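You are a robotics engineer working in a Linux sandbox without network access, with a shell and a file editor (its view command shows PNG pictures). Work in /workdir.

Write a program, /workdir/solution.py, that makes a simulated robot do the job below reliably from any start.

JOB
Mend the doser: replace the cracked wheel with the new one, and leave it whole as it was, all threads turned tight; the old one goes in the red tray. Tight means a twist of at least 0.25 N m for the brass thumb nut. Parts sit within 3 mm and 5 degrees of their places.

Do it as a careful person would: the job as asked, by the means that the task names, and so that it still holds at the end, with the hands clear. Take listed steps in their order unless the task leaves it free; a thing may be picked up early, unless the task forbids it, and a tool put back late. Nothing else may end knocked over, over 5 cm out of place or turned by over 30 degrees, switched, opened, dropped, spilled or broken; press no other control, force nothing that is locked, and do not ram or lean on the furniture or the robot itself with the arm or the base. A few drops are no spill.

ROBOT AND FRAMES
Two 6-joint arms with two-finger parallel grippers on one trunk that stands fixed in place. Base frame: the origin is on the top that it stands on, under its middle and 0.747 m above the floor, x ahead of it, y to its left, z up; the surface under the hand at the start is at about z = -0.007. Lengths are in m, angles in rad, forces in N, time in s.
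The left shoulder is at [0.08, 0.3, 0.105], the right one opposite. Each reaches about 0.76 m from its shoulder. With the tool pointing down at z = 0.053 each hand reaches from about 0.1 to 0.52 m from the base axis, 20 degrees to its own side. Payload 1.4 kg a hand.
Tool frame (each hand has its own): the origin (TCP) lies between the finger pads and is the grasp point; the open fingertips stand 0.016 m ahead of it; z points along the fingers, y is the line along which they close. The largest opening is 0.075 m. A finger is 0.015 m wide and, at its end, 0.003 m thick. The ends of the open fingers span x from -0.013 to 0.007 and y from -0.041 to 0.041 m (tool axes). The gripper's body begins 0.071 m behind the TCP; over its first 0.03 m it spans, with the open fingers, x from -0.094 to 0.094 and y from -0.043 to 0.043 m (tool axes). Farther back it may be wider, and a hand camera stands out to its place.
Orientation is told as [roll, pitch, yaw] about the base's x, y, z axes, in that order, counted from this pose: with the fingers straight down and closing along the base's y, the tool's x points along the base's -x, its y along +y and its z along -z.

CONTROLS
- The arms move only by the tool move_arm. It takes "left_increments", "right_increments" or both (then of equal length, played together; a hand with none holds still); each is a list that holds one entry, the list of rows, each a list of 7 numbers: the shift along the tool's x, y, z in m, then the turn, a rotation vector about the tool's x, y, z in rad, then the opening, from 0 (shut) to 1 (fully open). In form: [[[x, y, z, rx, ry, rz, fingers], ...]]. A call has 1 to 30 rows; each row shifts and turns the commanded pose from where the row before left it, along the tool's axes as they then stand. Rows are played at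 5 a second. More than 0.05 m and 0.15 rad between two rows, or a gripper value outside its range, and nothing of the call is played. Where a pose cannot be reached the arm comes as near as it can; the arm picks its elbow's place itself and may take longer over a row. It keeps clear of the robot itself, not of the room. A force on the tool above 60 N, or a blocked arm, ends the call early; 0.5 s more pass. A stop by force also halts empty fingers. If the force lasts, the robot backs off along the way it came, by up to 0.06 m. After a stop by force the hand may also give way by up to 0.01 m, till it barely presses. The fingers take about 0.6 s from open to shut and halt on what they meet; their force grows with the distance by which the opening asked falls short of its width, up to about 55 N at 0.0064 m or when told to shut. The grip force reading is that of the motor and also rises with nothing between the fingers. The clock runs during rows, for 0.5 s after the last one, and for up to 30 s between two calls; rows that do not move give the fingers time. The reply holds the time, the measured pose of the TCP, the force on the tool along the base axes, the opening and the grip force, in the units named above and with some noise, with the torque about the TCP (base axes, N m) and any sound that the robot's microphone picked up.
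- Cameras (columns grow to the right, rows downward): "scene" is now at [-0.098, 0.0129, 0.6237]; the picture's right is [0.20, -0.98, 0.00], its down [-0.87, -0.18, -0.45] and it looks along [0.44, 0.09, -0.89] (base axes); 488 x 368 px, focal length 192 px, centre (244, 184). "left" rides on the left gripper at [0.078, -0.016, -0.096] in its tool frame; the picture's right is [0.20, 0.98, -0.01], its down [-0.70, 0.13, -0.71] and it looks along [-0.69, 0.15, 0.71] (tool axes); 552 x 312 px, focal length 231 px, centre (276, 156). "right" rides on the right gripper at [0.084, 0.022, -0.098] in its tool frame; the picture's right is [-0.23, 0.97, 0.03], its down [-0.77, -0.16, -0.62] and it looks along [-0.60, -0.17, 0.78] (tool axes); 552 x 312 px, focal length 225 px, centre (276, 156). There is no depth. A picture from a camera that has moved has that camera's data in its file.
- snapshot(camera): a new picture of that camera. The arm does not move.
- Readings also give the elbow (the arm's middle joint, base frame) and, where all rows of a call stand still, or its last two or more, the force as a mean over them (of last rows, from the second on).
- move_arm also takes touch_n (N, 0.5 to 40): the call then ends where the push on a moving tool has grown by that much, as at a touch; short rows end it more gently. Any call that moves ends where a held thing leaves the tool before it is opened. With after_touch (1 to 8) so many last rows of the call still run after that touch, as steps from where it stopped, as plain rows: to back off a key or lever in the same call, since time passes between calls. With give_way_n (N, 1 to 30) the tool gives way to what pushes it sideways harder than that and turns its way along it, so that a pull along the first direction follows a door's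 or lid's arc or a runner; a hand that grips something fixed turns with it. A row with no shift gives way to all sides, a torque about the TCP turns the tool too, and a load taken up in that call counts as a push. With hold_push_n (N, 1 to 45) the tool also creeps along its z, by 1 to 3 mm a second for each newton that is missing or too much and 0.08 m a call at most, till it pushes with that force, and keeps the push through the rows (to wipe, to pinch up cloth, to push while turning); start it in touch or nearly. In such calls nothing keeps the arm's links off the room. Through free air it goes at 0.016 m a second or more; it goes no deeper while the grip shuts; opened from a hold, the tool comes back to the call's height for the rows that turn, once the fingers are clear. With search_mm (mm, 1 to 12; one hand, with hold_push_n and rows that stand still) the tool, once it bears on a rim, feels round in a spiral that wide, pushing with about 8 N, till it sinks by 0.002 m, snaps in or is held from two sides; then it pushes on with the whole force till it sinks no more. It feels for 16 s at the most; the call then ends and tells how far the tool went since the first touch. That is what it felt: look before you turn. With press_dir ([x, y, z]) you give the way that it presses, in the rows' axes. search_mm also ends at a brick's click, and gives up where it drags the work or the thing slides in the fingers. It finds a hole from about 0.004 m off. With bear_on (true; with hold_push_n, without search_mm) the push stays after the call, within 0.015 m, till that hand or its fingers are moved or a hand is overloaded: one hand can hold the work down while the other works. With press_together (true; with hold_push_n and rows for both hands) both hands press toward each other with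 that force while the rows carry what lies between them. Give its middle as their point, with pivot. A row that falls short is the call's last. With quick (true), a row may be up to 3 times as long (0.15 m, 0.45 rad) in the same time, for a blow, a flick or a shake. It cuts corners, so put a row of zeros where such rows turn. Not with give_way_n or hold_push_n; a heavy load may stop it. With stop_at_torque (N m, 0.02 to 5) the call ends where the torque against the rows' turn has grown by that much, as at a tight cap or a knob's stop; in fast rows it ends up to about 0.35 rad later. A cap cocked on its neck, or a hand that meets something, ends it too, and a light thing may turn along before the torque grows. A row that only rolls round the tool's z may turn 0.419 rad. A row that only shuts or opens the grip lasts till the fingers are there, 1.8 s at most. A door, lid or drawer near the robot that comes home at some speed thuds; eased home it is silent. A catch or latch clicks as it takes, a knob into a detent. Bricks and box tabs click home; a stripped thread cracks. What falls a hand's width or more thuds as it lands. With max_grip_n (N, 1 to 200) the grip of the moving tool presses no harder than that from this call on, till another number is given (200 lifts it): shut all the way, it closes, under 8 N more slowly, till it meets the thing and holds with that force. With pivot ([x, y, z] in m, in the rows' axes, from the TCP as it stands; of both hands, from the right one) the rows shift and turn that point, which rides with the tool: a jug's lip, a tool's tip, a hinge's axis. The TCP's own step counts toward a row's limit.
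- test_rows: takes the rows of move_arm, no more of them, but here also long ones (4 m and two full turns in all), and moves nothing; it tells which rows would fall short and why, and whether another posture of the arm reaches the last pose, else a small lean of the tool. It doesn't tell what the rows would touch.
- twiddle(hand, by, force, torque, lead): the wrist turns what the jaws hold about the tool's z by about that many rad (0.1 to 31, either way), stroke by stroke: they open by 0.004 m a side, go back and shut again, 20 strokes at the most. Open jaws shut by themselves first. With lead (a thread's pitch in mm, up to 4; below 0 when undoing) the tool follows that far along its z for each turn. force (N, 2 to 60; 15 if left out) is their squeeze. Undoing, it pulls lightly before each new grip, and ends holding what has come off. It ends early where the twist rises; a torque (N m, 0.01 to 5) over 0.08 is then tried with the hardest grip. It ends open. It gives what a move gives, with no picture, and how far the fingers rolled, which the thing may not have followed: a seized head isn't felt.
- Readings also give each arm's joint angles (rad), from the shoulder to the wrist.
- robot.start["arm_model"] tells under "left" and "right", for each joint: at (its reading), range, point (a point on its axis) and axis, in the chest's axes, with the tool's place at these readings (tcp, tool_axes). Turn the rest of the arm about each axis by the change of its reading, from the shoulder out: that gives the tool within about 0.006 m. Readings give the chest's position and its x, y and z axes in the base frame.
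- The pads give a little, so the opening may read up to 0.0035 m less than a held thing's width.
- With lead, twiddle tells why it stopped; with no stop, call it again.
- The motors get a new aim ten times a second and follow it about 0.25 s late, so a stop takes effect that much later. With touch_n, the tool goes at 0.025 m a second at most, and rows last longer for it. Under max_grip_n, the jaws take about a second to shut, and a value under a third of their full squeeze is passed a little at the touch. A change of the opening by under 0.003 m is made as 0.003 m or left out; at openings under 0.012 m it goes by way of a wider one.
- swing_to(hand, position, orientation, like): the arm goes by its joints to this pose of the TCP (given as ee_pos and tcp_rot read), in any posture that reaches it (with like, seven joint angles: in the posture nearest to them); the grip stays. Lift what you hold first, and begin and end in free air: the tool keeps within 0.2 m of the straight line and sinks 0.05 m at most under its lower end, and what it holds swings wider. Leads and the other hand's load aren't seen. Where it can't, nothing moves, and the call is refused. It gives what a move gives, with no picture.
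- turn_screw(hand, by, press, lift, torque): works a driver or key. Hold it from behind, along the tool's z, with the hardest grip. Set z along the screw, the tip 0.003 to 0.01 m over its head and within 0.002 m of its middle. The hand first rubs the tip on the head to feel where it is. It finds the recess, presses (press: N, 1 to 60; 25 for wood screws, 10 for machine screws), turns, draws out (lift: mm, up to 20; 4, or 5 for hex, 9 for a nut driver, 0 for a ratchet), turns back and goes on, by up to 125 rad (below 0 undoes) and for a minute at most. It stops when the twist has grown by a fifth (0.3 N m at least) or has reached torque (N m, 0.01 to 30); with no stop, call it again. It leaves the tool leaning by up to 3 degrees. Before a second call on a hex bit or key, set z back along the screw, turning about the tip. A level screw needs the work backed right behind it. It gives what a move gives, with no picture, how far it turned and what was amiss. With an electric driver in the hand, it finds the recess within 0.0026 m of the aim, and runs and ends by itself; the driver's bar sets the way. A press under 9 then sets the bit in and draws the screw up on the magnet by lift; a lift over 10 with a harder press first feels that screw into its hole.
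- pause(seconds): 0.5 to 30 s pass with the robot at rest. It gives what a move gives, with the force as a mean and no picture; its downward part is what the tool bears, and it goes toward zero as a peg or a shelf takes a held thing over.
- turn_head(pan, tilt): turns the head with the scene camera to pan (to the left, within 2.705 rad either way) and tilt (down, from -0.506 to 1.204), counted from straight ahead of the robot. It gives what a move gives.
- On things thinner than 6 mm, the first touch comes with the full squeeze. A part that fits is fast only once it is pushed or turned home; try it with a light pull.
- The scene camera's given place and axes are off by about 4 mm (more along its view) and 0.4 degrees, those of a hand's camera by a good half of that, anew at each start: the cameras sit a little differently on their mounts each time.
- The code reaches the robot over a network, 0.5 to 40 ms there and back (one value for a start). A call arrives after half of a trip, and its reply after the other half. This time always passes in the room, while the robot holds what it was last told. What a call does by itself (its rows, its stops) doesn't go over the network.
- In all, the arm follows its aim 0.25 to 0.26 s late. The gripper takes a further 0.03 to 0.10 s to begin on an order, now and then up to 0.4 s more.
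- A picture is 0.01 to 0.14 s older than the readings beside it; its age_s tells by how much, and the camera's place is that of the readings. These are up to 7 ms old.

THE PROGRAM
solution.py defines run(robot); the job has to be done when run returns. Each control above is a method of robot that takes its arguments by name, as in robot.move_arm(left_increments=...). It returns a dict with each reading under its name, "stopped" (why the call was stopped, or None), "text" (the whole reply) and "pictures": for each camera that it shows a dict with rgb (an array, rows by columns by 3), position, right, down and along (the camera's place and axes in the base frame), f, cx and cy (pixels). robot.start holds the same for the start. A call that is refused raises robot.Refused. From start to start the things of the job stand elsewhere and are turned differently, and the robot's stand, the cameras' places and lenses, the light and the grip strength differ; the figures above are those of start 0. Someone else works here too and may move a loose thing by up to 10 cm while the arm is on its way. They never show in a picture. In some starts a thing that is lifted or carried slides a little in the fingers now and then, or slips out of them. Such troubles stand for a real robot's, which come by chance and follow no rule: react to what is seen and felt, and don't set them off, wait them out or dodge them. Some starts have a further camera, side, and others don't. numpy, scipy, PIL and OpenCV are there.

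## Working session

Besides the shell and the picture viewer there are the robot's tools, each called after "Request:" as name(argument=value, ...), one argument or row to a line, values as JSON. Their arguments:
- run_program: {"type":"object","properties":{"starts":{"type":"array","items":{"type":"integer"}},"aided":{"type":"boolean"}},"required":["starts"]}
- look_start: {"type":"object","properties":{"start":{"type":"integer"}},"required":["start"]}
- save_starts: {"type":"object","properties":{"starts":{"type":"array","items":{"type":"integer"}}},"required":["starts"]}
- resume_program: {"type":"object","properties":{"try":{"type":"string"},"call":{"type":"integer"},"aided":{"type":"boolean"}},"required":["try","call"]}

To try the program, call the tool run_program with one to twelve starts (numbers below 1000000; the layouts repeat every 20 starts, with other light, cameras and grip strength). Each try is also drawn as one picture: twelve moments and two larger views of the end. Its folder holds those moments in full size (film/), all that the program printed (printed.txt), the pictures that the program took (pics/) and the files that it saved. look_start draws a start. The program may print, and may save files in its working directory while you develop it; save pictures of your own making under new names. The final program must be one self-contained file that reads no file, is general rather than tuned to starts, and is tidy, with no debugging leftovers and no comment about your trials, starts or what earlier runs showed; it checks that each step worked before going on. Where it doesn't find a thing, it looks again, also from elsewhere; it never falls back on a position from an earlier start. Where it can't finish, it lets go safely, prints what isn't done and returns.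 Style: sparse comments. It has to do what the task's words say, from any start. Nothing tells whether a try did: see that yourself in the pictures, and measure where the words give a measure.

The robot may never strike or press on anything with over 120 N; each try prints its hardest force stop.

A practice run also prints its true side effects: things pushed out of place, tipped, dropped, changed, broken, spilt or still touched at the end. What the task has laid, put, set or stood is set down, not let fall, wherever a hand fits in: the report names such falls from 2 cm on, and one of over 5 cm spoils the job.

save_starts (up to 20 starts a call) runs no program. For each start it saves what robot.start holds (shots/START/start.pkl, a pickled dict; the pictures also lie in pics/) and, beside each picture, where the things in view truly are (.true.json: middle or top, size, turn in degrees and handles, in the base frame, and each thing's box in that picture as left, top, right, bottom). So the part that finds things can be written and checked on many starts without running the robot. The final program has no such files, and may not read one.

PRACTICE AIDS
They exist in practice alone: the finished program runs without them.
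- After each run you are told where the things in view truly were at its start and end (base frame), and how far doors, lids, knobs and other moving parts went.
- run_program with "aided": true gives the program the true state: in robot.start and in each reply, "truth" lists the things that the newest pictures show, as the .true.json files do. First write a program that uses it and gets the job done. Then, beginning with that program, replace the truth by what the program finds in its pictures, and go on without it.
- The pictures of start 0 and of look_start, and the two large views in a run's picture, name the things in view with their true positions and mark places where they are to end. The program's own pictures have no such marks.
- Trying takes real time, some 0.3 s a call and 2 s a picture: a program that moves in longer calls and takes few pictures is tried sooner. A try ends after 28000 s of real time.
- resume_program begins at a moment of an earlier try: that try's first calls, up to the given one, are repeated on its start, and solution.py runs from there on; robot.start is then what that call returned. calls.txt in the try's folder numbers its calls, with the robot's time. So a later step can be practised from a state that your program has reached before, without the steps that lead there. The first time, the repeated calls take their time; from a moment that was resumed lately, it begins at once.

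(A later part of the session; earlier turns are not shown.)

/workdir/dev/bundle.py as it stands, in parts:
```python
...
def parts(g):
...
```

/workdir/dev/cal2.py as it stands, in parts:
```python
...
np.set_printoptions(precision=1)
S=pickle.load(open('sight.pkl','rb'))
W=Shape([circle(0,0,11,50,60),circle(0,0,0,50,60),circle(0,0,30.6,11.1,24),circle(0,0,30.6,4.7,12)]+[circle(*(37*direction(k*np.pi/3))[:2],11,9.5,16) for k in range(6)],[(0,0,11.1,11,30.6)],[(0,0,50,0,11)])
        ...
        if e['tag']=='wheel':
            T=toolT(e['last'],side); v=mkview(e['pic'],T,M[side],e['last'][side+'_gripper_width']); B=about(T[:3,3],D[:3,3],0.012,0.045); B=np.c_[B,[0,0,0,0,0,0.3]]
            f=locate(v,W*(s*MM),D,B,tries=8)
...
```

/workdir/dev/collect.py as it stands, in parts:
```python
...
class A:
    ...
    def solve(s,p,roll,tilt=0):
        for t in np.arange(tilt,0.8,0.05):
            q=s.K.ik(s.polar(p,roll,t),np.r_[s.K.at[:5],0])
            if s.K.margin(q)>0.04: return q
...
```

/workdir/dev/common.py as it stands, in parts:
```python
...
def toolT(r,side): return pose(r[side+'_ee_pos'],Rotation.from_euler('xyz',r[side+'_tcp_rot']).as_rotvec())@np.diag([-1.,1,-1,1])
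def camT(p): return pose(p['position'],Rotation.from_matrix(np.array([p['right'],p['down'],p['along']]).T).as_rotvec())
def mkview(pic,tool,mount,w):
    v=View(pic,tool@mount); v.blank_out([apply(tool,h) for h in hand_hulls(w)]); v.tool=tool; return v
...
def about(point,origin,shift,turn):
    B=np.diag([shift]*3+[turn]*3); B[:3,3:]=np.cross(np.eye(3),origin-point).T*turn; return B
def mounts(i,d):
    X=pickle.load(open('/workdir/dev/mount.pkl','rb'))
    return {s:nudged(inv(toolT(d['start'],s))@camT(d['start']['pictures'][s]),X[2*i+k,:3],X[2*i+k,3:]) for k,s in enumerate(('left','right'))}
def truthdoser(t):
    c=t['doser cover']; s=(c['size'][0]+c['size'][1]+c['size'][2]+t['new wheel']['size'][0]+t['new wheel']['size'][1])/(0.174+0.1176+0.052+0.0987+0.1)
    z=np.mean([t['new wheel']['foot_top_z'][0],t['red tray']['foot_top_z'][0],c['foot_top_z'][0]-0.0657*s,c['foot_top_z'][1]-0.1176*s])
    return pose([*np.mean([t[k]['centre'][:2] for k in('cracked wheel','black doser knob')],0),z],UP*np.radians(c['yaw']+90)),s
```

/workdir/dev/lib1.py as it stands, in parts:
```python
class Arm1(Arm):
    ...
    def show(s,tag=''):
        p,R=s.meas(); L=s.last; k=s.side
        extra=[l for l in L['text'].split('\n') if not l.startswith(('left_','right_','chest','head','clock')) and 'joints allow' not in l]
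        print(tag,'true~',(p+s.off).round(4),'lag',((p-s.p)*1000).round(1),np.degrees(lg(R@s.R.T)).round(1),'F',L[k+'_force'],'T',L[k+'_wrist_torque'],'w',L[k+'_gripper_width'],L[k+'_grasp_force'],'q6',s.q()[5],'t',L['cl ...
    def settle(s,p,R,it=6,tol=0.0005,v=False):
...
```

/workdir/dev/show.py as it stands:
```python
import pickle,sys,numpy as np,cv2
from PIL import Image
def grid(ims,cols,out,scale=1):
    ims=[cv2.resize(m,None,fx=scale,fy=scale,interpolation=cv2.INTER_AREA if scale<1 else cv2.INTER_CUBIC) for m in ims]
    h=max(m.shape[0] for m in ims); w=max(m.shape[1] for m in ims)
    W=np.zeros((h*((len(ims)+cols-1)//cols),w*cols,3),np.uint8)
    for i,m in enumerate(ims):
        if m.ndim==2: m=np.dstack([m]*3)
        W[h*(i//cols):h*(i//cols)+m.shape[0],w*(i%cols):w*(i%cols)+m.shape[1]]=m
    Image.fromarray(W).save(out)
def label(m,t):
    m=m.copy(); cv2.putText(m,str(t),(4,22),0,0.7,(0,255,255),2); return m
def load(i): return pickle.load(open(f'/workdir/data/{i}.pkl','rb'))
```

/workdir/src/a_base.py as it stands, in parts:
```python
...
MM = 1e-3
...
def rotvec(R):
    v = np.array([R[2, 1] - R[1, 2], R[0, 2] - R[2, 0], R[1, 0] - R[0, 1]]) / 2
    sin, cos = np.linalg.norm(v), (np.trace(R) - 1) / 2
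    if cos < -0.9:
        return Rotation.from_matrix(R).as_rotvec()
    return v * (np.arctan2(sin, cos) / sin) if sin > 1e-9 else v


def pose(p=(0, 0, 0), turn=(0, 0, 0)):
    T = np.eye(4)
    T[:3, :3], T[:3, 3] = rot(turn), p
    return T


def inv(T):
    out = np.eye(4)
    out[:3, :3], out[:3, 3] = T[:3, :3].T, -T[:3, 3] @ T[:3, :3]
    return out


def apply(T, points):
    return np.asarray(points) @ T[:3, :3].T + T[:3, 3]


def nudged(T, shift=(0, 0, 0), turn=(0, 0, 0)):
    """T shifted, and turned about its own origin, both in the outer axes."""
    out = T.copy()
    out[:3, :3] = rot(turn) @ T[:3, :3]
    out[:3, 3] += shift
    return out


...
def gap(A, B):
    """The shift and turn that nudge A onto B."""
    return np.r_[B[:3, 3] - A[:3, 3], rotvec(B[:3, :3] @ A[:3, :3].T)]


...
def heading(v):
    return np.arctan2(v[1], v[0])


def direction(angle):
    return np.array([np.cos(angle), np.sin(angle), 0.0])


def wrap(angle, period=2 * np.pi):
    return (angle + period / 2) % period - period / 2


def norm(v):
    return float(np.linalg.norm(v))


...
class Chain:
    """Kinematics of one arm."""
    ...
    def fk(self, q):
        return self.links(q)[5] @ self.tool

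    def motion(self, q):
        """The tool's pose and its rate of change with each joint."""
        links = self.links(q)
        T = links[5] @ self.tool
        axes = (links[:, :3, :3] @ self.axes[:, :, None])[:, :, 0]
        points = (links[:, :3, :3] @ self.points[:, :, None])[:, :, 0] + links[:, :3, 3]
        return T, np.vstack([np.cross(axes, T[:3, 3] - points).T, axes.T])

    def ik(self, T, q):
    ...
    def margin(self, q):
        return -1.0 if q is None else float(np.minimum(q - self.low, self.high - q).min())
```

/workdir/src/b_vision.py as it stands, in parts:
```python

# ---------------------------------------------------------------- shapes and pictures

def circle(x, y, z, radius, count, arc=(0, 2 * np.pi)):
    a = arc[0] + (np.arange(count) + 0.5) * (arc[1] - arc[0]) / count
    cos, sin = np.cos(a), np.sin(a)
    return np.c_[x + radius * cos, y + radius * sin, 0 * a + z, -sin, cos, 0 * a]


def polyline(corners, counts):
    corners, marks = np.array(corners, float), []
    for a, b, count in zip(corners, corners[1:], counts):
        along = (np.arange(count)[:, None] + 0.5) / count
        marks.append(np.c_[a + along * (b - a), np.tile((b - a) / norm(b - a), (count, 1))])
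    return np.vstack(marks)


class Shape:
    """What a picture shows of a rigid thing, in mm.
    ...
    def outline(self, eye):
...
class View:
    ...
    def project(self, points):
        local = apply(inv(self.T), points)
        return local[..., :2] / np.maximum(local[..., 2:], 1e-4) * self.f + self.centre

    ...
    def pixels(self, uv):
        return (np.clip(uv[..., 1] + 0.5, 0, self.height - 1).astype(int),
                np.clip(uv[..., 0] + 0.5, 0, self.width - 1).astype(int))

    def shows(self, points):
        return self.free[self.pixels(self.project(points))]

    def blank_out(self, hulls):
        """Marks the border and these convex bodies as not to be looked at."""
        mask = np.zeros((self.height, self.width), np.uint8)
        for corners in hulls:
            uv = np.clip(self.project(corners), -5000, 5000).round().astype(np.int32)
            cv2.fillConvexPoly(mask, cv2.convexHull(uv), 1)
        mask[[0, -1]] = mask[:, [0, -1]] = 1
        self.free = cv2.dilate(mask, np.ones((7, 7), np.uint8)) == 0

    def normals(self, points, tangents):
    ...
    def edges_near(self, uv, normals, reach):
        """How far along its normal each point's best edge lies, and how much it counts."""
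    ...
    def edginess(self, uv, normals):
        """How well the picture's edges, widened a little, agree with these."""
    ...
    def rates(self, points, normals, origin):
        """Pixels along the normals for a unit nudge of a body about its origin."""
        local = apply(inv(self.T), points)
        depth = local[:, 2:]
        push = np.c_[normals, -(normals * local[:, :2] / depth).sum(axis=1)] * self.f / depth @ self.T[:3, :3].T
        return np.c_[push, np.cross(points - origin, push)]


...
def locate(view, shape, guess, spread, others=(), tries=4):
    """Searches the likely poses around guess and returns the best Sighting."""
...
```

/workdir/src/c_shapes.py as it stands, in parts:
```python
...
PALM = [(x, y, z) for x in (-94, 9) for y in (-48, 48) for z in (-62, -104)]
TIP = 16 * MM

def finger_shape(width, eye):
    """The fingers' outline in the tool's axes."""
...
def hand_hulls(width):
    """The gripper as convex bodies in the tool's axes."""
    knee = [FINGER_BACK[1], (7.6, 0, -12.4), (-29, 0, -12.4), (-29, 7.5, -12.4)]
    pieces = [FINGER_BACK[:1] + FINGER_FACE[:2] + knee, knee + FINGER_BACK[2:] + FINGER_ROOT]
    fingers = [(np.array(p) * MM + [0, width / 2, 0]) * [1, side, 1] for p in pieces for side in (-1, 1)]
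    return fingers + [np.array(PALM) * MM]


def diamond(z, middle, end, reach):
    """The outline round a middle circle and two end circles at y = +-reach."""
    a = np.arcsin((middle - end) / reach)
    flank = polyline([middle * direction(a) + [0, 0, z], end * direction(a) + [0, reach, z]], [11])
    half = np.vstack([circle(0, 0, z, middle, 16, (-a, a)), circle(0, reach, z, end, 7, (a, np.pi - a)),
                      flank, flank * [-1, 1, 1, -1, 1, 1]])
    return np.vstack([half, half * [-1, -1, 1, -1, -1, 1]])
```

```bash
cd /workdir/dev && cat > t2.py <<'E'
from bundle import *
np.set_printoptions(precision=1)
L=pickle.load(open(sorted(glob.glob('../runs/*_start11/log.pkl'))[-1],'rb')); d=load(11); M=mounts(11,d)['right']; D,s=truthdoser(d['things']); S=parts(pickle.load(open('geom.pkl','rb')))['whole']*(s*MM); K=Chain(d['start'],'right')
ref=None
print({k:v for k,v in L[0][4].items() if k!='rgb'})
for tag,goal,q,r,pic in L:
    T=toolT(r,'right'); v=mkview(pic,T,M,0.075); f=locate(v,S,D,about(T[:3,3],D[:3,3],0.005,0.03),tries=1)
    Tt=D@inv(f.T)@T; qj=np.array(r['right_joint angles'])[K.JOINTS]
    row=[goal[tag or 0],qj,T[:3,3],K.fk(qj)[:3,3],(camT(pic)@inv(M))[:3,3],Tt[:3,3],np.array(r['right_elbow'])]
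    ref=ref or row
    print(tag,'%5.1f'%((goal-L[0][1])[tag or 0]*1000),*[' '.join('%5.1f'%x for x in (a-b)*1000)+' |' for a,b in zip(row[1:],ref[1:])])
E
python3 t2.py
```

```text
{'position': array([ 0.2, -0.1,  0.2]), 'right': array([-0.4,  0.9,  0. ]), 'down': array([0.6, 0.3, 0.7]), 'along': array([ 0.6,  0.3, -0.7]), 'f': 233.0, 'cx': 276.0, 'cy': 156.0, 'age_s': 0.037}
   0.0   0.0   0.0   0.0   0.0   0.0   0.0 |   0.0   0.0   0.0 |   0.0   0.0   0.0 |   0.0   0.0   0.0 |   0.0   0.0   0.0 |   0.0   0.0   0.0 |
0  20.0  17.0  -2.0   0.0   0.0   0.0   0.0 |  -4.3   4.6   0.4 |  -4.0   4.3   0.6 |  -4.4   4.5   0.3 |  -4.2   4.5   0.0 |  -2.1   1.1   0.0 |
0  24.0  17.0  -4.0   0.0   0.0   0.0  -1.0 |  -4.4   4.6   0.8 |  -4.0   4.2   1.3 |  -4.4   4.6   0.6 |  -4.3   4.5   0.6 |  -2.1   1.1   0.0 |
0  28.0  21.0  -4.0   0.0   0.0   0.0   0.0 |  -5.1   5.3   0.6 |  -5.0   5.2   1.3 |  -5.2   5.3   0.8 |  -4.8   5.1   0.6 |  -2.1   1.1   0.0 |
0  30.0  22.0  -4.0  -7.0   0.0   0.0   0.0 |  -4.9   6.6   1.9 |  -4.2   6.4   2.9 |  -4.8   6.4   2.2 |  -4.7   6.5   2.1 |  -2.1   1.1   0.0 |
0  32.0  24.0  -4.0  -5.0   0.0   0.0   0.0 |  -5.3   7.0   1.9 |  -4.9   6.6   2.4 |  -5.1   6.8   2.2 |  -5.0   6.9   2.1 |  -3.0   1.2   0.0 |
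0  33.0  24.0  -4.0  -7.0   0.0  -2.0  -1.0 |  -5.3   7.0   1.9 |  -4.8   7.1   2.9 |  -5.1   7.0   2.1 |  -5.0   6.9   2.0 |  -3.0   1.2   0.0 |
0  34.0  24.0  -4.0  -7.0   0.0  -2.0  -1.0 |  -5.3   7.0   1.9 |  -4.8   7.1   2.9 |  -5.1   7.0   2.1 |  -5.0   6.9   2.0 |  -3.0   1.2   0.0 |
0  30.0  24.0  -4.0  -7.0   0.0  -2.0  -3.0 |  -5.1   6.8   1.9 |  -4.8   7.1   2.9 |  -4.9   6.9   2.1 |  -4.9   6.8   2.0 |  -2.1   1.2   0.1 |
0  26.0  21.0  -4.0  -7.0   0.0  -2.0  -3.0 |  -4.4   6.1   1.9 |  -4.1   6.3   2.9 |  -4.3   6.0   2.1 |  -5.0   6.8   2.1 |  -2.1   1.2   0.1 |
0  22.0  19.0  -4.0  -7.0   0.0  -2.0  -3.0 |  -3.8   5.6   2.0 |  -3.6   5.8   2.9 |  -3.8   5.5   2.2 |  -4.9   6.8   2.1 |  -2.1   1.2   0.1 |
0  18.0  15.0  -4.0  -7.0   0.0   0.0  -5.0 |  -3.1   4.8   2.0 |  -2.4   4.5   2.9 |  -3.1   5.0   2.0 |  -4.2   6.0   2.1 |  -2.1   1.2   0.1 |
0  14.0  14.0  -4.0  -7.0   0.0  -2.0  -5.0 |  -2.5   4.2   2.0 |  -2.4   4.5   2.9 |  -2.5   4.3   2.0 |  -3.6   5.4   2.1 |  -2.1   1.2   0.1 |
0  10.0  10.0  -4.0  -7.0   0.0  -2.0  -5.0 |  -1.6   3.4   2.2 |  -1.5   3.5   2.9 |  -1.8   3.2   2.0 |  -2.9   4.6   2.1 |  -1.2   0.1   0.0 |
0   6.0   7.0  -2.0  -7.0   0.0   0.0  -5.0 |  -0.8   2.3   2.0 |  -0.5   2.5   2.2 |  -1.1   2.5   2.1 |  -1.9   3.6   2.1 |  -1.2   0.1   0.0 |
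0   2.0   1.0  -4.0  -7.0   0.0  -2.0  -5.0 |   0.4   1.0   2.1 |   0.6   1.2   2.9 |   0.5   1.0   1.9 |  -0.5   2.1   2.1 |  -1.2  -0.9   0.2 |
0   0.0   0.0  -4.0  -7.0   0.0   0.0  -5.0 |   0.8   0.6   2.1 |   1.1   0.6   2.9 |   0.9   0.5   1.9 |  -0.1   1.7   2.1 |  -0.1  -0.8   0.1 |
3  20.0   0.0  -4.0  -9.0  21.0   0.0  -3.0 |  -2.7  -2.7   3.3 |  -2.5  -2.4   3.8 |  -2.8  -2.6   3.5 |  -3.6  -1.5   3.2 |  -1.1  -0.8   0.1 |
3  24.0   0.0  -4.0  -9.0  21.0   0.0  -3.0 |  -2.7  -2.7   3.3 |  -2.5  -2.4   3.8 |  -2.7  -2.6   3.5 |  -3.7  -1.5   3.3 |  -1.1  -0.8   0.1 |
3  28.0   0.0  -4.0 -10.0  31.0   0.0  -5.0 |  -4.0  -3.8   4.0 |  -4.1  -3.9   4.3 |  -4.1  -3.7   4.2 |  -4.9  -2.7   4.0 |  -1.1  -0.8   0.1 |
3  30.0   0.0  -6.0 -10.0  29.0   0.0  -5.0 |  -3.9  -3.9   4.1 |  -3.9  -3.7   4.8 |  -4.1  -3.8   4.2 |  -4.9  -2.7   4.0 |  -1.1  -0.8   0.1 |
3  32.0   0.0  -6.0 -10.0  29.0   0.0  -5.0 |  -4.0  -3.9   4.2 |  -3.9  -3.7   4.8 |  -4.2  -3.7   4.4 |  -4.9  -2.7   4.1 |  -1.1  -0.8   0.1 |
3  33.0   0.0  -6.0 -10.0  29.0   0.0  -5.0 |  -4.0  -3.9   4.2 |  -3.9  -3.7   4.8 |  -4.2  -3.7   4.4 |  -4.9  -2.7   4.1 |  -1.1  -0.8   0.1 |
3  34.0   0.0  -6.0 -10.0  31.0   0.0  -1.0 |  -4.2  -4.0   4.2 |  -4.3  -3.9   4.9 |  -4.2  -4.0   4.2 |  -5.1  -2.8   4.1 |  -1.1  -0.8   0.1 |
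3  30.0   0.0  -4.0 -10.0  31.0   0.0  -1.0 |  -4.3  -3.9   4.1 |  -4.3  -3.8   4.3 |  -4.2  -4.0   4.2 |  -5.2  -2.8   4.1 |  -1.1  -0.8   0.1 |
3  26.0   0.0  -6.0 -10.0  28.0   0.0  -3.0 |  -3.6  -3.5   4.1 |  -3.7  -3.5   4.8 |  -3.5  -3.3   4.2 |  -4.6  -2.3   4.1 |  -1.1  -0.8   0.1 |
3  22.0   0.0  -4.0 -10.0  28.0   0.0  -3.0 |  -3.4  -3.4   3.9 |  -3.7  -3.4   4.2 |  -3.5  -3.2   4.0 |  -4.5  -2.3   4.1 |  -1.1  -0.8   0.1 |
3  18.0  -2.0  -4.0 -10.0  28.0   0.0  -3.0 |  -3.3  -3.5   3.9 |  -3.2  -3.9   4.2 |  -3.3  -3.3   4.1 |  -4.3  -2.4   4.1 |  -1.1  -0.8   0.1 |
3  14.0   0.0  -6.0 -10.0  15.0   2.0  -3.0 |  -1.3  -2.2   3.8 |  -1.1  -1.6   4.5 |  -1.3  -1.8   3.9 |  -2.4  -0.7   3.9 |  -1.1  -0.8   0.1 |
3  10.0  -2.0  -4.0 -10.0  15.0   2.0  -5.0 |  -0.9  -2.5   3.7 |  -0.6  -2.1   3.9 |  -0.9  -2.1   3.8 |  -2.1  -1.0   3.9 |  -1.1  -0.8   0.1 |
3   6.0  -2.0  -6.0 -10.0  15.0   0.0  -5.0 |  -1.1  -2.0   3.7 |  -0.8  -1.9   4.5 |  -1.2  -1.6   4.0 |  -2.0  -0.8   3.9 |  -1.1  -0.8   0.1 |
3   2.0  -2.0  -6.0 -10.0   1.0   2.0  -5.0 |   1.6   0.2   3.5 |   1.9   0.1   4.2 |   1.6   0.2   3.6 |   0.5   1.3   3.8 |  -1.1  -0.8   0.1 |
3   0.0  -2.0  -6.0 -10.0   1.0   2.0  -5.0 |   1.6   0.3   3.6 |   1.9   0.1   4.2 |   1.6   0.3   3.6 |   0.5   1.3   3.8 |  -1.1  -0.8   0.1 |
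4  20.0  -4.0  -6.0 -10.0   1.0  16.0  -3.0 |   3.4  -1.8   3.6 |   3.9  -2.1   4.2 |   3.2  -1.8   3.3 |   2.3  -0.6   3.8 |  -1.1  -0.8   0.1 |
4  24.0  -4.0  -6.0 -10.0   1.0  17.0  -3.0 |   3.5  -2.0   3.6 |   4.0  -2.3   4.3 |   3.4  -2.0   3.3 |   2.4  -0.7   3.8 |  -1.1  -0.8   0.1 |
4  28.0  -2.0  -4.0 -12.0   3.0  24.0  -3.0 |   4.0  -2.6   3.8 |   4.3  -2.6   4.1 |   4.4  -2.7   4.1 |   3.7  -2.2   4.4 |  -1.1  -0.8   0.1 |
4  30.0  -4.0  -6.0 -14.0   1.0  28.0  -5.0 |   5.5  -3.3   4.2 |   5.8  -3.2   5.2 |   5.4  -3.3   4.1 |   4.3  -2.2   4.6 |  -1.1  -0.8   0.1 |
4  32.0  -4.0  -6.0 -14.0   3.0  28.0  -5.0 |   5.4  -3.3   4.2 |   5.5  -3.5   5.2 |   5.2  -3.3   4.2 |   4.3  -2.2   4.7 |  -1.1  -0.8   0.1 |
4  33.0  -4.0  -6.0 -14.0   1.0  28.0  -5.0 |   5.4  -3.3   4.2 |   5.8  -3.2   5.2 |   5.3  -3.2   4.1 |   4.3  -2.2   4.6 |  -1.1  -0.8   0.1 |
4  34.0  -6.0  -6.0 -14.0   1.0  28.0  -6.0 |   5.7  -3.6   4.1 |   6.3  -3.8   5.2 |   5.5  -3.6   4.1 |   4.4  -2.3   4.6 |  -1.1  -0.8   0.1 |
4  30.0  -4.0  -6.0 -14.0   1.0  28.0  -5.0 |   5.5  -3.3   4.2 |   5.8  -3.2   5.2 |   5.3  -3.3   4.1 |   4.4  -2.3   4.6 |  -1.1  -0.8   0.1 |
4  26.0  -2.0  -6.0 -12.0   1.0  28.0  -5.0 |   5.0  -2.9   4.2 |   5.1  -2.9   4.7 |   4.8  -2.9   4.2 |   4.4  -2.3   4.6 |  -1.1  -0.8   0.1 |
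4  22.0  -4.0  -6.0 -14.0   1.0  24.0  -5.0 |   5.3  -3.1   4.2 |   5.4  -2.7   5.2 |   5.1  -3.2   4.3 |   4.4  -2.3   4.6 |  -1.1  -0.8   0.1 |
4  18.0  -4.0  -6.0 -14.0   1.0  26.0  -5.0 |   5.1  -3.0   4.2 |   5.6  -2.9   5.2 |   4.9  -3.1   4.3 |   4.4  -2.2   4.6 |  -1.1  -0.8   0.1 |
4  14.0   0.0  -6.0 -14.0   1.0  26.0  -5.0 |   3.9  -2.1   4.6 |   4.7  -1.9   5.2 |   4.2  -2.1   4.3 |   4.4  -2.3   4.6 |  -1.1  -0.8   0.1 |
4  10.0  -2.0  -6.0 -14.0   3.0  17.0  -5.0 |   3.5  -1.5   4.2 |   3.8  -1.6   5.2 |   3.5  -1.4   4.1 |   3.6  -1.3   4.6 |  -1.1  -0.8   0.1 |
4   6.0  -2.0  -6.0 -12.0   1.0  17.0  -5.0 |   3.9  -1.7   4.5 |   3.9  -1.6   4.7 |   4.0  -1.6   4.4 |   3.8  -1.2   4.5 |  -1.1  -0.8   0.1 |
4   2.0  -2.0  -6.0 -14.0   1.0  17.0  -5.0 |   3.6  -1.4   4.3 |   4.2  -1.3   5.2 |   3.7  -1.3   4.2 |   3.8  -1.2   4.5 |  -1.1  -0.8   0.1 |
4   0.0   0.0  -6.0 -14.0   1.0  10.0  -5.0 |   2.7  -0.1   4.4 |   3.0   0.1   5.2 |   2.7  -0.2   4.3 |   2.9  -0.3   4.5 |  -1.1  -0.8   0.1 |
1 -30.0  -2.0 -25.0 -14.0   3.0  10.0  -5.0 |   1.7  -1.4  10.7 |   2.3  -1.4  11.3 |   1.3  -1.2  10.9 |   1.7  -1.4  10.9 |  -4.9  -3.9   2.1 |
1 -36.0  -6.0 -34.0 -12.0   1.0   9.0  -5.0 |   2.2  -2.4  13.6 |   2.8  -2.6  13.8 |   2.2  -2.5  13.6 |   1.6  -1.5  13.8 |  -6.0  -5.8   3.2 |
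1 -42.0  -2.0 -41.0 -12.0   1.0   9.0  -5.0 |   1.1  -2.2  15.3 |   1.6  -1.8  16.0 |   1.6  -2.0  15.2 |   1.3  -1.8  15.6 |  -7.0  -6.8   3.1 |
1 -45.0  -4.0 -41.0 -14.0   3.0   9.0  -5.0 |   1.2  -2.5  15.6 |   1.9  -2.4  16.5 |   1.7  -2.3  15.5 |   1.3  -1.8  15.7 |  -7.0  -6.8   3.1 |
1 -48.0  -2.0 -49.0 -12.0   1.0   9.0  -5.0 |   1.0  -2.3  18.3 |   1.2  -2.1  18.6 |   0.9  -2.2  17.9 |   0.9  -2.1  18.4 |  -9.2  -7.9   4.0 |
1 -49.5  -2.0 -48.0 -12.0   1.0   9.0  -5.0 |   1.0  -2.3  18.2 |   1.3  -2.1  18.3 |   0.9  -2.2  17.9 |   0.9  -2.1  18.4 |  -9.2  -7.9   4.0 |
1 -51.0  -4.0 -48.0 -14.0   3.0   9.0  -6.0 |   1.5  -2.8  18.2 |   1.6  -2.7  18.8 |   1.3  -2.6  17.9 |   0.9  -2.2  18.4 |  -9.2  -7.9   4.0 |
1 -45.0  -4.0 -49.0 -12.0   0.0   9.0  -5.0 |   1.5  -2.2  18.4 |   1.8  -2.5  18.6 |   1.5  -2.1  18.1 |   1.3  -1.8  18.9 |  -9.2  -8.9   4.3 |
1 -39.0  -2.0 -49.0 -12.0  -2.0   9.0  -5.0 |   1.4  -1.5  18.3 |   1.8  -1.7  18.6 |   1.2  -1.7  17.9 |   1.2  -1.6  18.7 |  -9.2  -7.9   4.1 |
1 -33.0  -4.0 -49.0 -12.0  -2.0   9.0  -5.0 |   2.0  -2.3  18.0 |   2.2  -2.2  18.6 |   1.7  -2.2  17.6 |   1.2  -1.6  18.6 |  -9.2  -7.9   4.1 |
1 -27.0  -4.0 -48.0 -12.0  -2.0   9.0  -5.0 |   1.9  -2.2  17.9 |   2.3  -2.1  18.3 |   1.6  -2.0  17.6 |   1.2  -1.6  18.6 |  -9.2  -7.9   4.1 |
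1 -21.0  -4.0 -49.0 -12.0  -4.0   9.0  -5.0 |   2.0  -1.9  17.9 |   2.6  -1.8  18.6 |   1.7  -1.7  17.6 |   1.5  -1.4  18.6 |  -9.2  -7.9   4.1 |
1 -15.0  -4.0 -41.0  -9.0  -5.0   9.0  -5.0 |   2.5  -1.4  14.7 |   2.7  -1.7  15.3 |   2.4  -1.3  14.5 |   1.8  -1.1  15.3 |  -7.1  -6.8   3.1 |
1  -9.0  -4.0 -32.0  -7.0  -4.0   9.0  -5.0 |   2.5  -1.9  11.5 |   2.6  -1.8  11.9 |   2.2  -1.8  11.4 |   1.8  -1.2  11.8 |  -6.3  -5.9   2.2 |
1  -3.0  -4.0 -32.0  -7.0  -5.0   9.0  -5.0 |   2.5  -1.7  11.4 |   2.8  -1.7  11.9 |   2.4  -1.6  11.3 |   1.9  -1.1  11.8 |  -6.3  -5.9   2.2 |
1   0.0  -2.0 -21.0  -7.0  -2.0  10.0  -5.0 |   1.9  -1.4   8.2 |   2.4  -1.4   8.4 |   2.2  -1.5   8.1 |   1.8  -1.1   8.8 |  -4.1  -4.0   1.2 |
```

```bash
cd /workdir
cat >> src/c_shapes.py <<'E'


def rounded_box(z, x, y, corner):
    x, y = x - corner, y - corner
    quarter = np.vstack([polyline([(x + corner, 0, z), (x + corner, y, z)], [7]),
                         circle(x, y, z, corner, 2, (0, np.pi / 2)),
                         polyline([(x, y + corner, z), (0, y + corner, z)], [7])])
    return np.vstack([quarter * [a, b, 1, a, b, 1] for a in (-1, 1) for b in (-1, 1)])


STUD_Y, STUD_TOP, SPINDLE_TOP, HOPPER_X = 74, 88, 101.2, 39.8
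STUD = Shape([circle(0, 0, STUD_TOP, 1.6, 4)], [(0, 0, 3, 71, 85)])
SPINDLE = Shape([circle(0, 0, SPINDLE_TOP, 2.8, 8)], blocks=[(0, 0, 4, 54, 99)])
HOUSING = Shape(
    [polyline([(x, y * 92.3, 4.3) for x, y in ((-55.2, -1), (-55.2, 1), (64.8, 1), (64.8, -1), (-55.2, -1))],
              [28, 18, 28, 18]),
     diamond(42.6, 59, 13.7, STUD_Y), diamond(65.7, 59, 13.7, STUD_Y), circle(0, 0, 65.5, 51.2, 60),
     circle(-37, 0, 54, 9.6, 14)],
    blocks=[(0, STUD_Y * k, 59 - 45.3 * abs(k), 42.6, 65.5) for k in np.linspace(-1, 1, 9)]
    + [(0, y, 10, 4, 43) for y in (-62, 62)])
WHEEL = Shape(
    [circle(0, 0, 11, 50, 56), circle(0, 0, 0, 50, 40), circle(0, 0, 30.6, 11.15, 22), circle(0, 0, 30.6, 4.7, 12)]
    + [circle(*(37 * direction(k * np.pi / 3))[:2], 11, 9.5, 14) for k in range(6)],
    [(0, 0, 11.15, 11, 30.6), (0, 0, 50, 0, 11)])
COVER = Shape(
    [diamond(4.5, 58.9, 13.7, STUD_Y), diamond(0, 58.9, 13.7, STUD_Y), circle(0, 0, 4.5, 11.8, 20),
     circle(HOPPER_X, 0, 51.9, 18.4, 40), circle(HOPPER_X, 0, 47.85, 19.45, 30), circle(HOPPER_X, 0, 24.8, 18.8, 30)],
    [(HOPPER_X, 0, 18.8, 24.8, 47.85)], [(HOPPER_X, 0, 18.4, 47.85, 51.9)])
NUT = Shape([circle(0, 0, 14.6, 11.75, 32), circle(0, 0, 5.45, 11.85, 22), circle(0, 0, 14.6, 2.9, 10)],
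            [(0, 0, 11.85, 5.45, 14.6)])
KNOB = Shape([circle(0, 0, 23.2, 12.25, 32), circle(0, 0, 19.35, 14.75, 32), circle(0, 0, 0.1, 14.75, 32)],
             [(0, 0, 15.1, 1, 18.4)], [(0, 0, 12.25, 18.4, 23.2), (0, 0, 13.4, 18.4, 21.3)])
TRAY = Shape([rounded_box(25, 80, 75, 12), rounded_box(0, 76, 71, 10)],
             blocks=[(x, y, 55, 0, 25) for x in (-22, 22) for y in (-17, 17)]
             + [(x, y, 22, 0, 25) for x in (-56, 56) for y in (-51, 51)])
E
cat > src/d_arm.py <<'E'


# ---------------------------------------------------------------- arms

def shifted(twists, start, end):
    """Twists about the point start, told about the point end."""
    return np.vstack([twists[:3] + np.cross(twists[3:].T, end - start).T, twists[3:]])


class Arm:
    """One arm with its camera, and a model of how far the hand is from its readings.

    errors: six joint offsets, three sags, the foot's shift and tilt, the hand's shift and turn.
    """
    BAND = np.array([7, 11, 11, 8, 8, 8]) * MM
    PLAY = np.array([1.8, 0.5, 0, 1.1, 1.4, 0.7]) * MM
    USUAL = np.array([3, 4, -3, 0, 0, 0, -15, 0, 0, 1.5, 0, -3, 0, -15, -0.9, 0, -0.3, 0, 0, 0]) * MM
    SPREAD = np.diag([10, 12, 12, 55, 35, 45, 25, 25, 25, 3, 3, 3, 5, 7, 0.7, 0.6, 0.7, 3, 3, 3]) * MM
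    SPREAD[[9, 11], 3] = np.array([0.21, -0.07]) * SPREAD[3, 3]

    def __init__(self, robot, side):
        self.robot, self.side, self.chain = robot, side, Chain(robot.start, side)
        self.errors, self.lag, self.q = self.USUAL.copy(), np.zeros(6), self.chain.at
        self.read(robot.start, np.zeros(6))
        self.opening = self.width
        picture = robot.start["pictures"].get(side) or robot.snapshot(camera=side)["pictures"][side]
        axes = np.array([picture["right"], picture["down"], picture["along"]]).T
        self.mount = inv(self.told) @ pose(picture["position"], Rotation.from_matrix(axes).as_rotvec())

    def read(self, reply, ways):
        def get(name):
            return np.array(reply[f"{self.side}_{name}"], float)

        turn = Rotation.from_euler("xyz", get("tcp_rot")).as_rotvec()
        self.told = pose(get("ee_pos"), turn) @ np.diag([-1.0, 1, -1, 1])
        coarse = get("joint angles")[Chain.JOINTS]
        motors = self.chain.ik(self.told, coarse)
        motors = coarse if motors is None else motors
        self.q = np.clip(self.q - 10 * ways, motors - self.PLAY, motors + self.PLAY)
        self.width, self.force, self.torque = float(get("gripper_width")), get("force"), get("wrist_torque")

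    def frames(self):
        e = self.errors
        return pose(e[9:12], [e[12], e[13], 0]), pose(e[14:17], e[17:])

    def bend(self, q):
        return self.errors[:6] + np.r_[0, self.errors[6:9] * self.chain.motion(q)[1][2, 1:4], 0, 0]

    def hand(self, q=None):
        q = self.q if q is None else q
        foot, tool = self.frames()
        return foot @ self.chain.fk(q + self.bend(q)) @ tool

    def hand_rates(self, q):
        """How the hand's pose changes with each of the errors."""
        T, J = self.chain.motion(q + self.errors[:6])
        foot = shifted(np.eye(6), np.zeros(3), T[:3, 3])[:, :5]
        return np.c_[J, J[:, 1:4] * J[2, 1:4], foot, np.kron(np.eye(2), T[:3, :3])]

    def bearing(self, p):
        return heading(p[:2] - self.chain.base[:2])

    def joints(self, T, seed=None):
        """The joint angles that bring the hand to T, or None."""
        if seed is None:
            bearing = self.bearing(T[:3, 3])
            seed = np.array([bearing, 0.2, 1.4, 1.4, np.pi / 2, wrap(bearing - heading(-T[:3, 0]))])
        foot, tool = self.frames()
        q = self.chain.ik(inv(foot) @ T @ inv(tool), seed)
        if q is not None:
            q = q - self.bend(q - self.errors[:6])
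        return q if self.chain.margin(q) > 0.025 else None

    def play(self, path, openings=None, bearing_on=False, **options):
        """Follows joint angles, each joint's command leading by what its friction holds back."""
        openings = np.broadcast_to(self.opening if openings is None else openings, len(path))
        q, lag, ways, rows = self.q, self.lag, np.zeros(6), []
        T = self.chain.fk(q + lag)
        for goal, opening in zip(path, openings):
            moves = np.abs(goal - q) > 0.4 * MM
            ways = np.where(moves, np.sign(goal - q), ways)
            q, lag = goal, np.where(moves, ways * self.BAND, lag)
            step = inv(T) @ self.chain.fk(q + lag)
            T = T @ step
            rows.append([*step[:3, 3], *rotvec(step[:3, :3]), np.clip(opening / WIDEST, 0, 1)])
        rows = np.round(rows, 7)
        if max(np.linalg.norm(rows[:, :3], axis=1)) > 0.049 or max(np.linalg.norm(rows[:, 3:6], axis=1)) > 0.148:
            options["quick"] = True
        reply = self.robot.move_arm(**{f"{self.side}_increments": [rows.tolist()]}, **options)
        self.read(reply, ways)
        self.opening, self.lag = openings[-1], lag
        return reply

    def swing(self, goal, opening=None):
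        d = gap(self.hand(), self.hand(goal))
        count = int(np.ceil(max(norm(d[:3]) / 0.04, np.abs(goal - self.q)[[0, 5]].sum() / 0.33, 1)))
        return self.play(np.linspace(self.q, goal, count + 1)[1:], opening)

    def look(self):
        picture = self.robot.snapshot(camera=self.side)["pictures"][self.side]
        return HandView(picture, self)

    def find_mount(self, views):
        """Places the camera on its bracket by where the fingers appear."""
        shifts = np.stack(np.meshgrid(*[np.arange(-9, 10) * MM] * 3), -1).reshape(-1, 3)
        nominal, scores, outlines = self.mount, 0, []
        for view in views:
            view.T = nominal
            view.blank_out([])
            outlines.append(finger_shape(view.width_read, nominal[:3, 3]).outline(nominal[:3, 3]))
            uv = view.project(outlines[-1][0] - shifts[:, None])
            scores = scores + view.edginess(uv, view.normals(*outlines[-1])[1]).sum(axis=1)
        prior = np.diag(np.repeat([2.5 * MM, 0.003], 3) ** -2.0)
        x = np.r_[shifts[scores.argmax()], 0, 0, 0]
        for reach in (6, 4, 3, 2, 2, 2):
            H, b = prior.copy(), -prior @ x
            for view, (points, tangents) in zip(views, outlines):
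                view.T = nudged(nominal, x[:3], x[3:])
                uv, normals = view.normals(points, tangents)
                offsets, found = view.edges_near(uv, normals, reach)
                weights = found * view.shows(points) / (1 + (5 * offsets / reach) ** 2)
                J = -view.rates(points, normals, view.T[:3, 3])
                H, b = H + J.T * weights @ J, b + J.T * weights @ offsets
            x = x + np.linalg.solve(H, b)
        self.mount = nudged(nominal, x[:3], x[3:])
        for view in views:
            view.place()


class HandView(View):
    def __init__(self, picture, arm):
        super().__init__(picture, None)
        self.arm, self.q, self.width_read = arm, arm.q, arm.width
        self.place()

    def place(self):
        self.hand = self.arm.hand(self.q)
        self.T = self.hand @ self.arm.mount
        self.blank_out([apply(self.hand, hull) for hull in hand_hulls(self.width_read)])
E
sed -i 's/^TIP = 16 \* MM/TIP, WIDEST = 16 * MM, 75 * MM/' src/c_shapes.py
python3 - <<'E'
p='/workdir/src/b_vision.py'; s=open(p).read()
s=s.replace("        self.free = cv2.dilate(mask, np.ones((7, 7), np.uint8)) == 0\n","        self.free, self.maps = cv2.dilate(mask, np.ones((7, 7), np.uint8)) == 0, None\n")
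open(p,'w').write(s)
E
cd dev; cat >> common.py <<'E'
def replay(i):
    d=load(i)
    class R: start=d['start']
    arms={s:Arm(R,s) for s in('left','right')}; views=[]
    for s in arms: views.append(HandView(d['start']['pictures'][s],arms[s])); views[-1].tag='start'
    for e in d['log']:
        a=arms[e['side']]; a.read(e['last'],np.sign(e['dq'])); views.append(HandView(e['pic'],a)); views[-1].tag=e['tag']
    return d,arms,views
E
cat > t3.py <<'E'
from common import *
import matplotlib; matplotlib.use('Agg'); import matplotlib.pyplot as plt
E
python3 t3.py; cat > t3.py <<'E'
from common import *
S=pickle.load(open('sight.pkl','rb')); out={}
for i in range(20):
    d,arms,views=replay(i); M=mounts(i,d)
    for s,a in arms.items():
        t=time.time(); a.find_mount([v for v in views if v.arm is a and v.tag in('start','survey')]); print(i,s,gap(M[s],a.mount)*1000,apply(a.mount@inv(M[s]),[0,0,0.01])*1000,'%.1f'%(time.time()-t))
E
python3 t3.py
```

```text
0 left [-0.28  0.34  0.4   0.21  2.64  1.88] [-0.04  0.17 10.61] 0.9
0 right [-0.36  0.34  0.14  1.91  1.75  1.23] [-0.15  0.04 10.25] 0.8
1 left [ 0.2   1.    0.22  2.03 -0.72  6.39] [-0.01  0.29 10.21] 0.8
1 right [-0.34 -0.32  0.27 -0.48  0.68 -3.15] [-0.32 -0.01 10.33] 0.8
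2 left [ 0.01 -0.02  0.35  0.02 -2.51  1.32] [-0.28 -0.13 10.14] 0.8
2 right [-0.35  0.75  0.6   3.84  0.3   4.52] [-0.24 -0.   10.56] 0.8
3 left [-0.36 -0.11  0.23 -0.1   2.19  0.16] [-0.12 -0.12 10.41] 0.8
3 right [-0.23  0.43  0.3   2.73  0.4   1.67] [-0.16  0.01 10.29] 0.8
4 left [ 0.04  0.21  0.12 -1.75  1.31  1.37] [ 0.16  0.28 10.2 ] 0.8
4 right [-0.25  0.02  0.14  1.65  1.68 -0.72] [-0.09 -0.1  10.25] 0.8
5 left [ 0.13  1.49 -0.2   2.55  1.18  9.93] [0.13 0.41 9.93] 0.8
5 right [-0.16  0.33  0.17  1.41  0.98  0.84] [-0.04  0.11 10.23] 0.8
6 left [-0.35 -0.12 -0.13 -0.8   1.6  -0.64] [-0.16  0.01  9.99] 0.8
6 right [ 0.21 -1.17 -0.07 -2.3   0.33 -7.42] [ 0.14 -0.3   9.99] 0.8
7 left [-0.07  0.4   0.12 -0.46  1.28  1.95] [ 0.05  0.29 10.23] 0.8
7 right [-0.3   0.34  0.85  1.59  0.04  2.22] [-0.26 -0.01 10.83] 0.8
8 left [-0.18  0.44  0.03  0.36  0.37  2.76] [-0.19  0.17 10.07] 0.8
8 right [-0.31  0.03  0.5   1.18  1.47 -0.28] [-0.16 -0.08 10.59] 0.8
9 left [-0.57 -0.67  0.72 -2.66  2.56 -3.99] [-0.25 -0.09 10.88] 0.8
9 right [-0.38  0.84  0.12  3.01  3.14  2.72] [-0.01  0.29 10.34] 0.8
10 left [-0.34 -0.37  0.81 -1.25  0.67 -2.41] [-0.24 -0.04 10.85] 0.8
10 right [-0.39  0.55  0.78  5.54  0.82  3.91] [-0.22 -0.35 10.74] 0.8
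11 left [-0.25  0.02 -0.25 -0.78  1.92  1.13] [-0.05  0.    9.92] 0.8
11 right [-0.15  0.52  0.45  2.19  0.41  3.22] [-0.05  0.04 10.45] 0.8
12 left [-0.06  0.77 -0.26  1.87  1.02  5.38] [-0.06  0.18  9.85] 0.8
12 right [-0.26 -0.01  0.4   0.7   1.04 -0.19] [-0.15 -0.07 10.48] 0.8
13 left [ 0.08  0.24  0.02 -1.66  0.16  2.7 ] [ 0.06  0.2  10.01] 0.8
13 right [-0.24  0.4   0.06  1.89  0.94  1.37] [-0.12  0.08 10.11] 0.8
14 left [ 0.08  0.37  0.08 -0.27 -0.34  2.98] [-0.01  0.15 10.04] 0.8
14 right [-0.18  0.06  0.21  1.14  0.98  0.08] [-0.07 -0.07 10.26] 0.8
15 left [-0.41  0.23  0.13  0.1   1.87  3.22] [-0.27 -0.05 10.29] 0.8
15 right [-0.21 -0.21  0.47  0.5   1.05 -1.8 ] [-0.12 -0.11 10.55] 0.8
16 left [-0.03  0.   -0.21 -0.69  1.62  0.93] [ 0.13 -0.    9.9 ] 0.8
16 right [-0.29  0.49  0.55  2.52  0.13  2.4 ] [-0.25  0.03 10.53] 0.8
17 left [-0.06  0.75 -0.14  1.83  0.6   5.01] [-0.06  0.15  9.93] 0.8
17 right [-0.65  0.   -0.23  1.73  3.28 -2.22] [-0.33  0.   10.02] 0.8
18 left [-0.11  0.04  0.53 -0.28  0.05  0.51] [-0.11  0.03 10.53] 0.8
18 right [-0.53  0.72 -0.09  1.54  3.33  2.54] [-0.11  0.34 10.14] 0.8
19 left [-0.01  0.6  -0.28  1.08  0.63  4.28] [0.   0.15 9.79] 0.8
19 right [ 0.05 -0.35  0.28 -0.53  1.03 -1.8 ] [ 0.13 -0.14 10.38] 0.8Traceback (most recent call last):
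  File "/workdir/dev/t3.py", line 2, in <module>
    import matplotlib; matplotlib.use('Agg'); import matplotlib.pyplot as plt
    ^^^^^^^^^^^^^^^^^
ModuleNotFoundError: No module named 'matplotlib'
```

```bash
cd /workdir/dev; cat > t3.py <<'E'
from common import *
S=pickle.load(open('sight.pkl','rb')); out={}
for i in range(20):
    d=load(i); M=mounts(i,d); t=d['things']; E=[e for e in d['log'] if e['tag']=='doser']
    if i==11: L=pickle.load(open('../runs/009_start11/snaps.pkl','rb'))[0]; E+=[dict(L[k],side='right') for k in [6,7,8,9,10,11,12,18,19,20,21,22,23,24]]
    for m,e in zip([m for m in S if m['i']==i],E):
        v=mkview(e['pic'],m['D']@inv(m['T'])@m['tool'],M[e['side']],0.053); f=lambda *p:apply(m['D'],np.array(p)*m['s']*MM)
        pts=dict(lid=f(40,0,117),knob=f(0,0,109),nut=f(7,74,85),nut2=f(7,-74,85),tray=np.array(t['red tray']['centre']),new=np.array(t['new wheel']['centre'])+[-0.018,0,-0.005],table=f(0,140,0),table2=f(0,-130,0))
        if m['st']=='wheel': pts=dict(old=f(-20,0,65))
        elif m['st']!='whole': continue
        for k,p in pts.items():
            if v.shows(p): c=np.log(v.image[v.pixels(v.project(p))]+12); out.setdefault(k,[]).append([c[0]-c[1],c[1]-c[2],np.exp(c).max()-12,(np.exp(c).max()-12)/np.median(v.image[v.free].max(1))])
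for k,a in out.items(): print(k,len(a),*np.percentile(a,[1,5,50,95,99],axis=0).T)
E
python3 t3.py
```

```text
lid 127 [0.42 0.53 0.7  0.87 0.93] [0.18 0.22 0.47 0.84 0.89] [ 95.06 114.59 145.03 198.86 209.55] [0.74 0.79 0.98 1.27 1.32]
knob 146 [-0.1  -0.02  0.16  0.36  0.41] [-0.07 -0.06  0.    0.07  0.08] [29.79 32.66 44.48 67.32 91.11] [0.22 0.25 0.31 0.39 0.46]
nut 97 [0.   0.09 0.72 1.3  1.48] [0.09 0.24 0.56 0.93 1.05] [ 87.26 101.18 150.26 251.34 254.64] [0.68 0.73 1.01 1.45 1.7 ]
tray 70 [0.46 0.52 1.08 1.42 1.65] [-0.35 -0.26  0.04  0.51  0.72] [159.83 167.47 201.5  254.68 254.81] [1.1  1.13 1.37 1.64 1.74]
table 97 [-0.24 -0.22 -0.02  0.13  0.2 ] [-0.03 -0.01  0.06  0.49  0.66] [ 71.14  77.59 133.43 199.26 212.46] [0.44 0.51 0.98 1.18 1.62]
nut2 121 [0.15 0.19 0.76 1.41 1.52] [0.08 0.36 0.61 1.07 1.13] [ 65.27  74.2  122.06 172.62 215.78] [0.43 0.48 0.83 1.15 1.21]
table2 71 [-0.27 -0.21 -0.03  0.07  0.14] [-0.02 -0.    0.07  0.46  0.65] [ 39.11  46.12 117.15 156.85 172.44] [0.3  0.36 0.88 0.98 1.02]
new 43 [0.12 0.15 0.25 0.39 0.53] [0.77 0.86 1.32 2.04 2.31] [ 73.01 147.69 190.57 245.37 254.2 ] [0.41 0.95 1.37 1.63 1.65]
old 7 [0.39 0.39 0.43 0.45 0.45] [0.29 0.3  0.36 0.39 0.39] [165.08 165.38 174.39 188.55 191.28] [0.76 0.77 0.86 0.91 0.91]
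```

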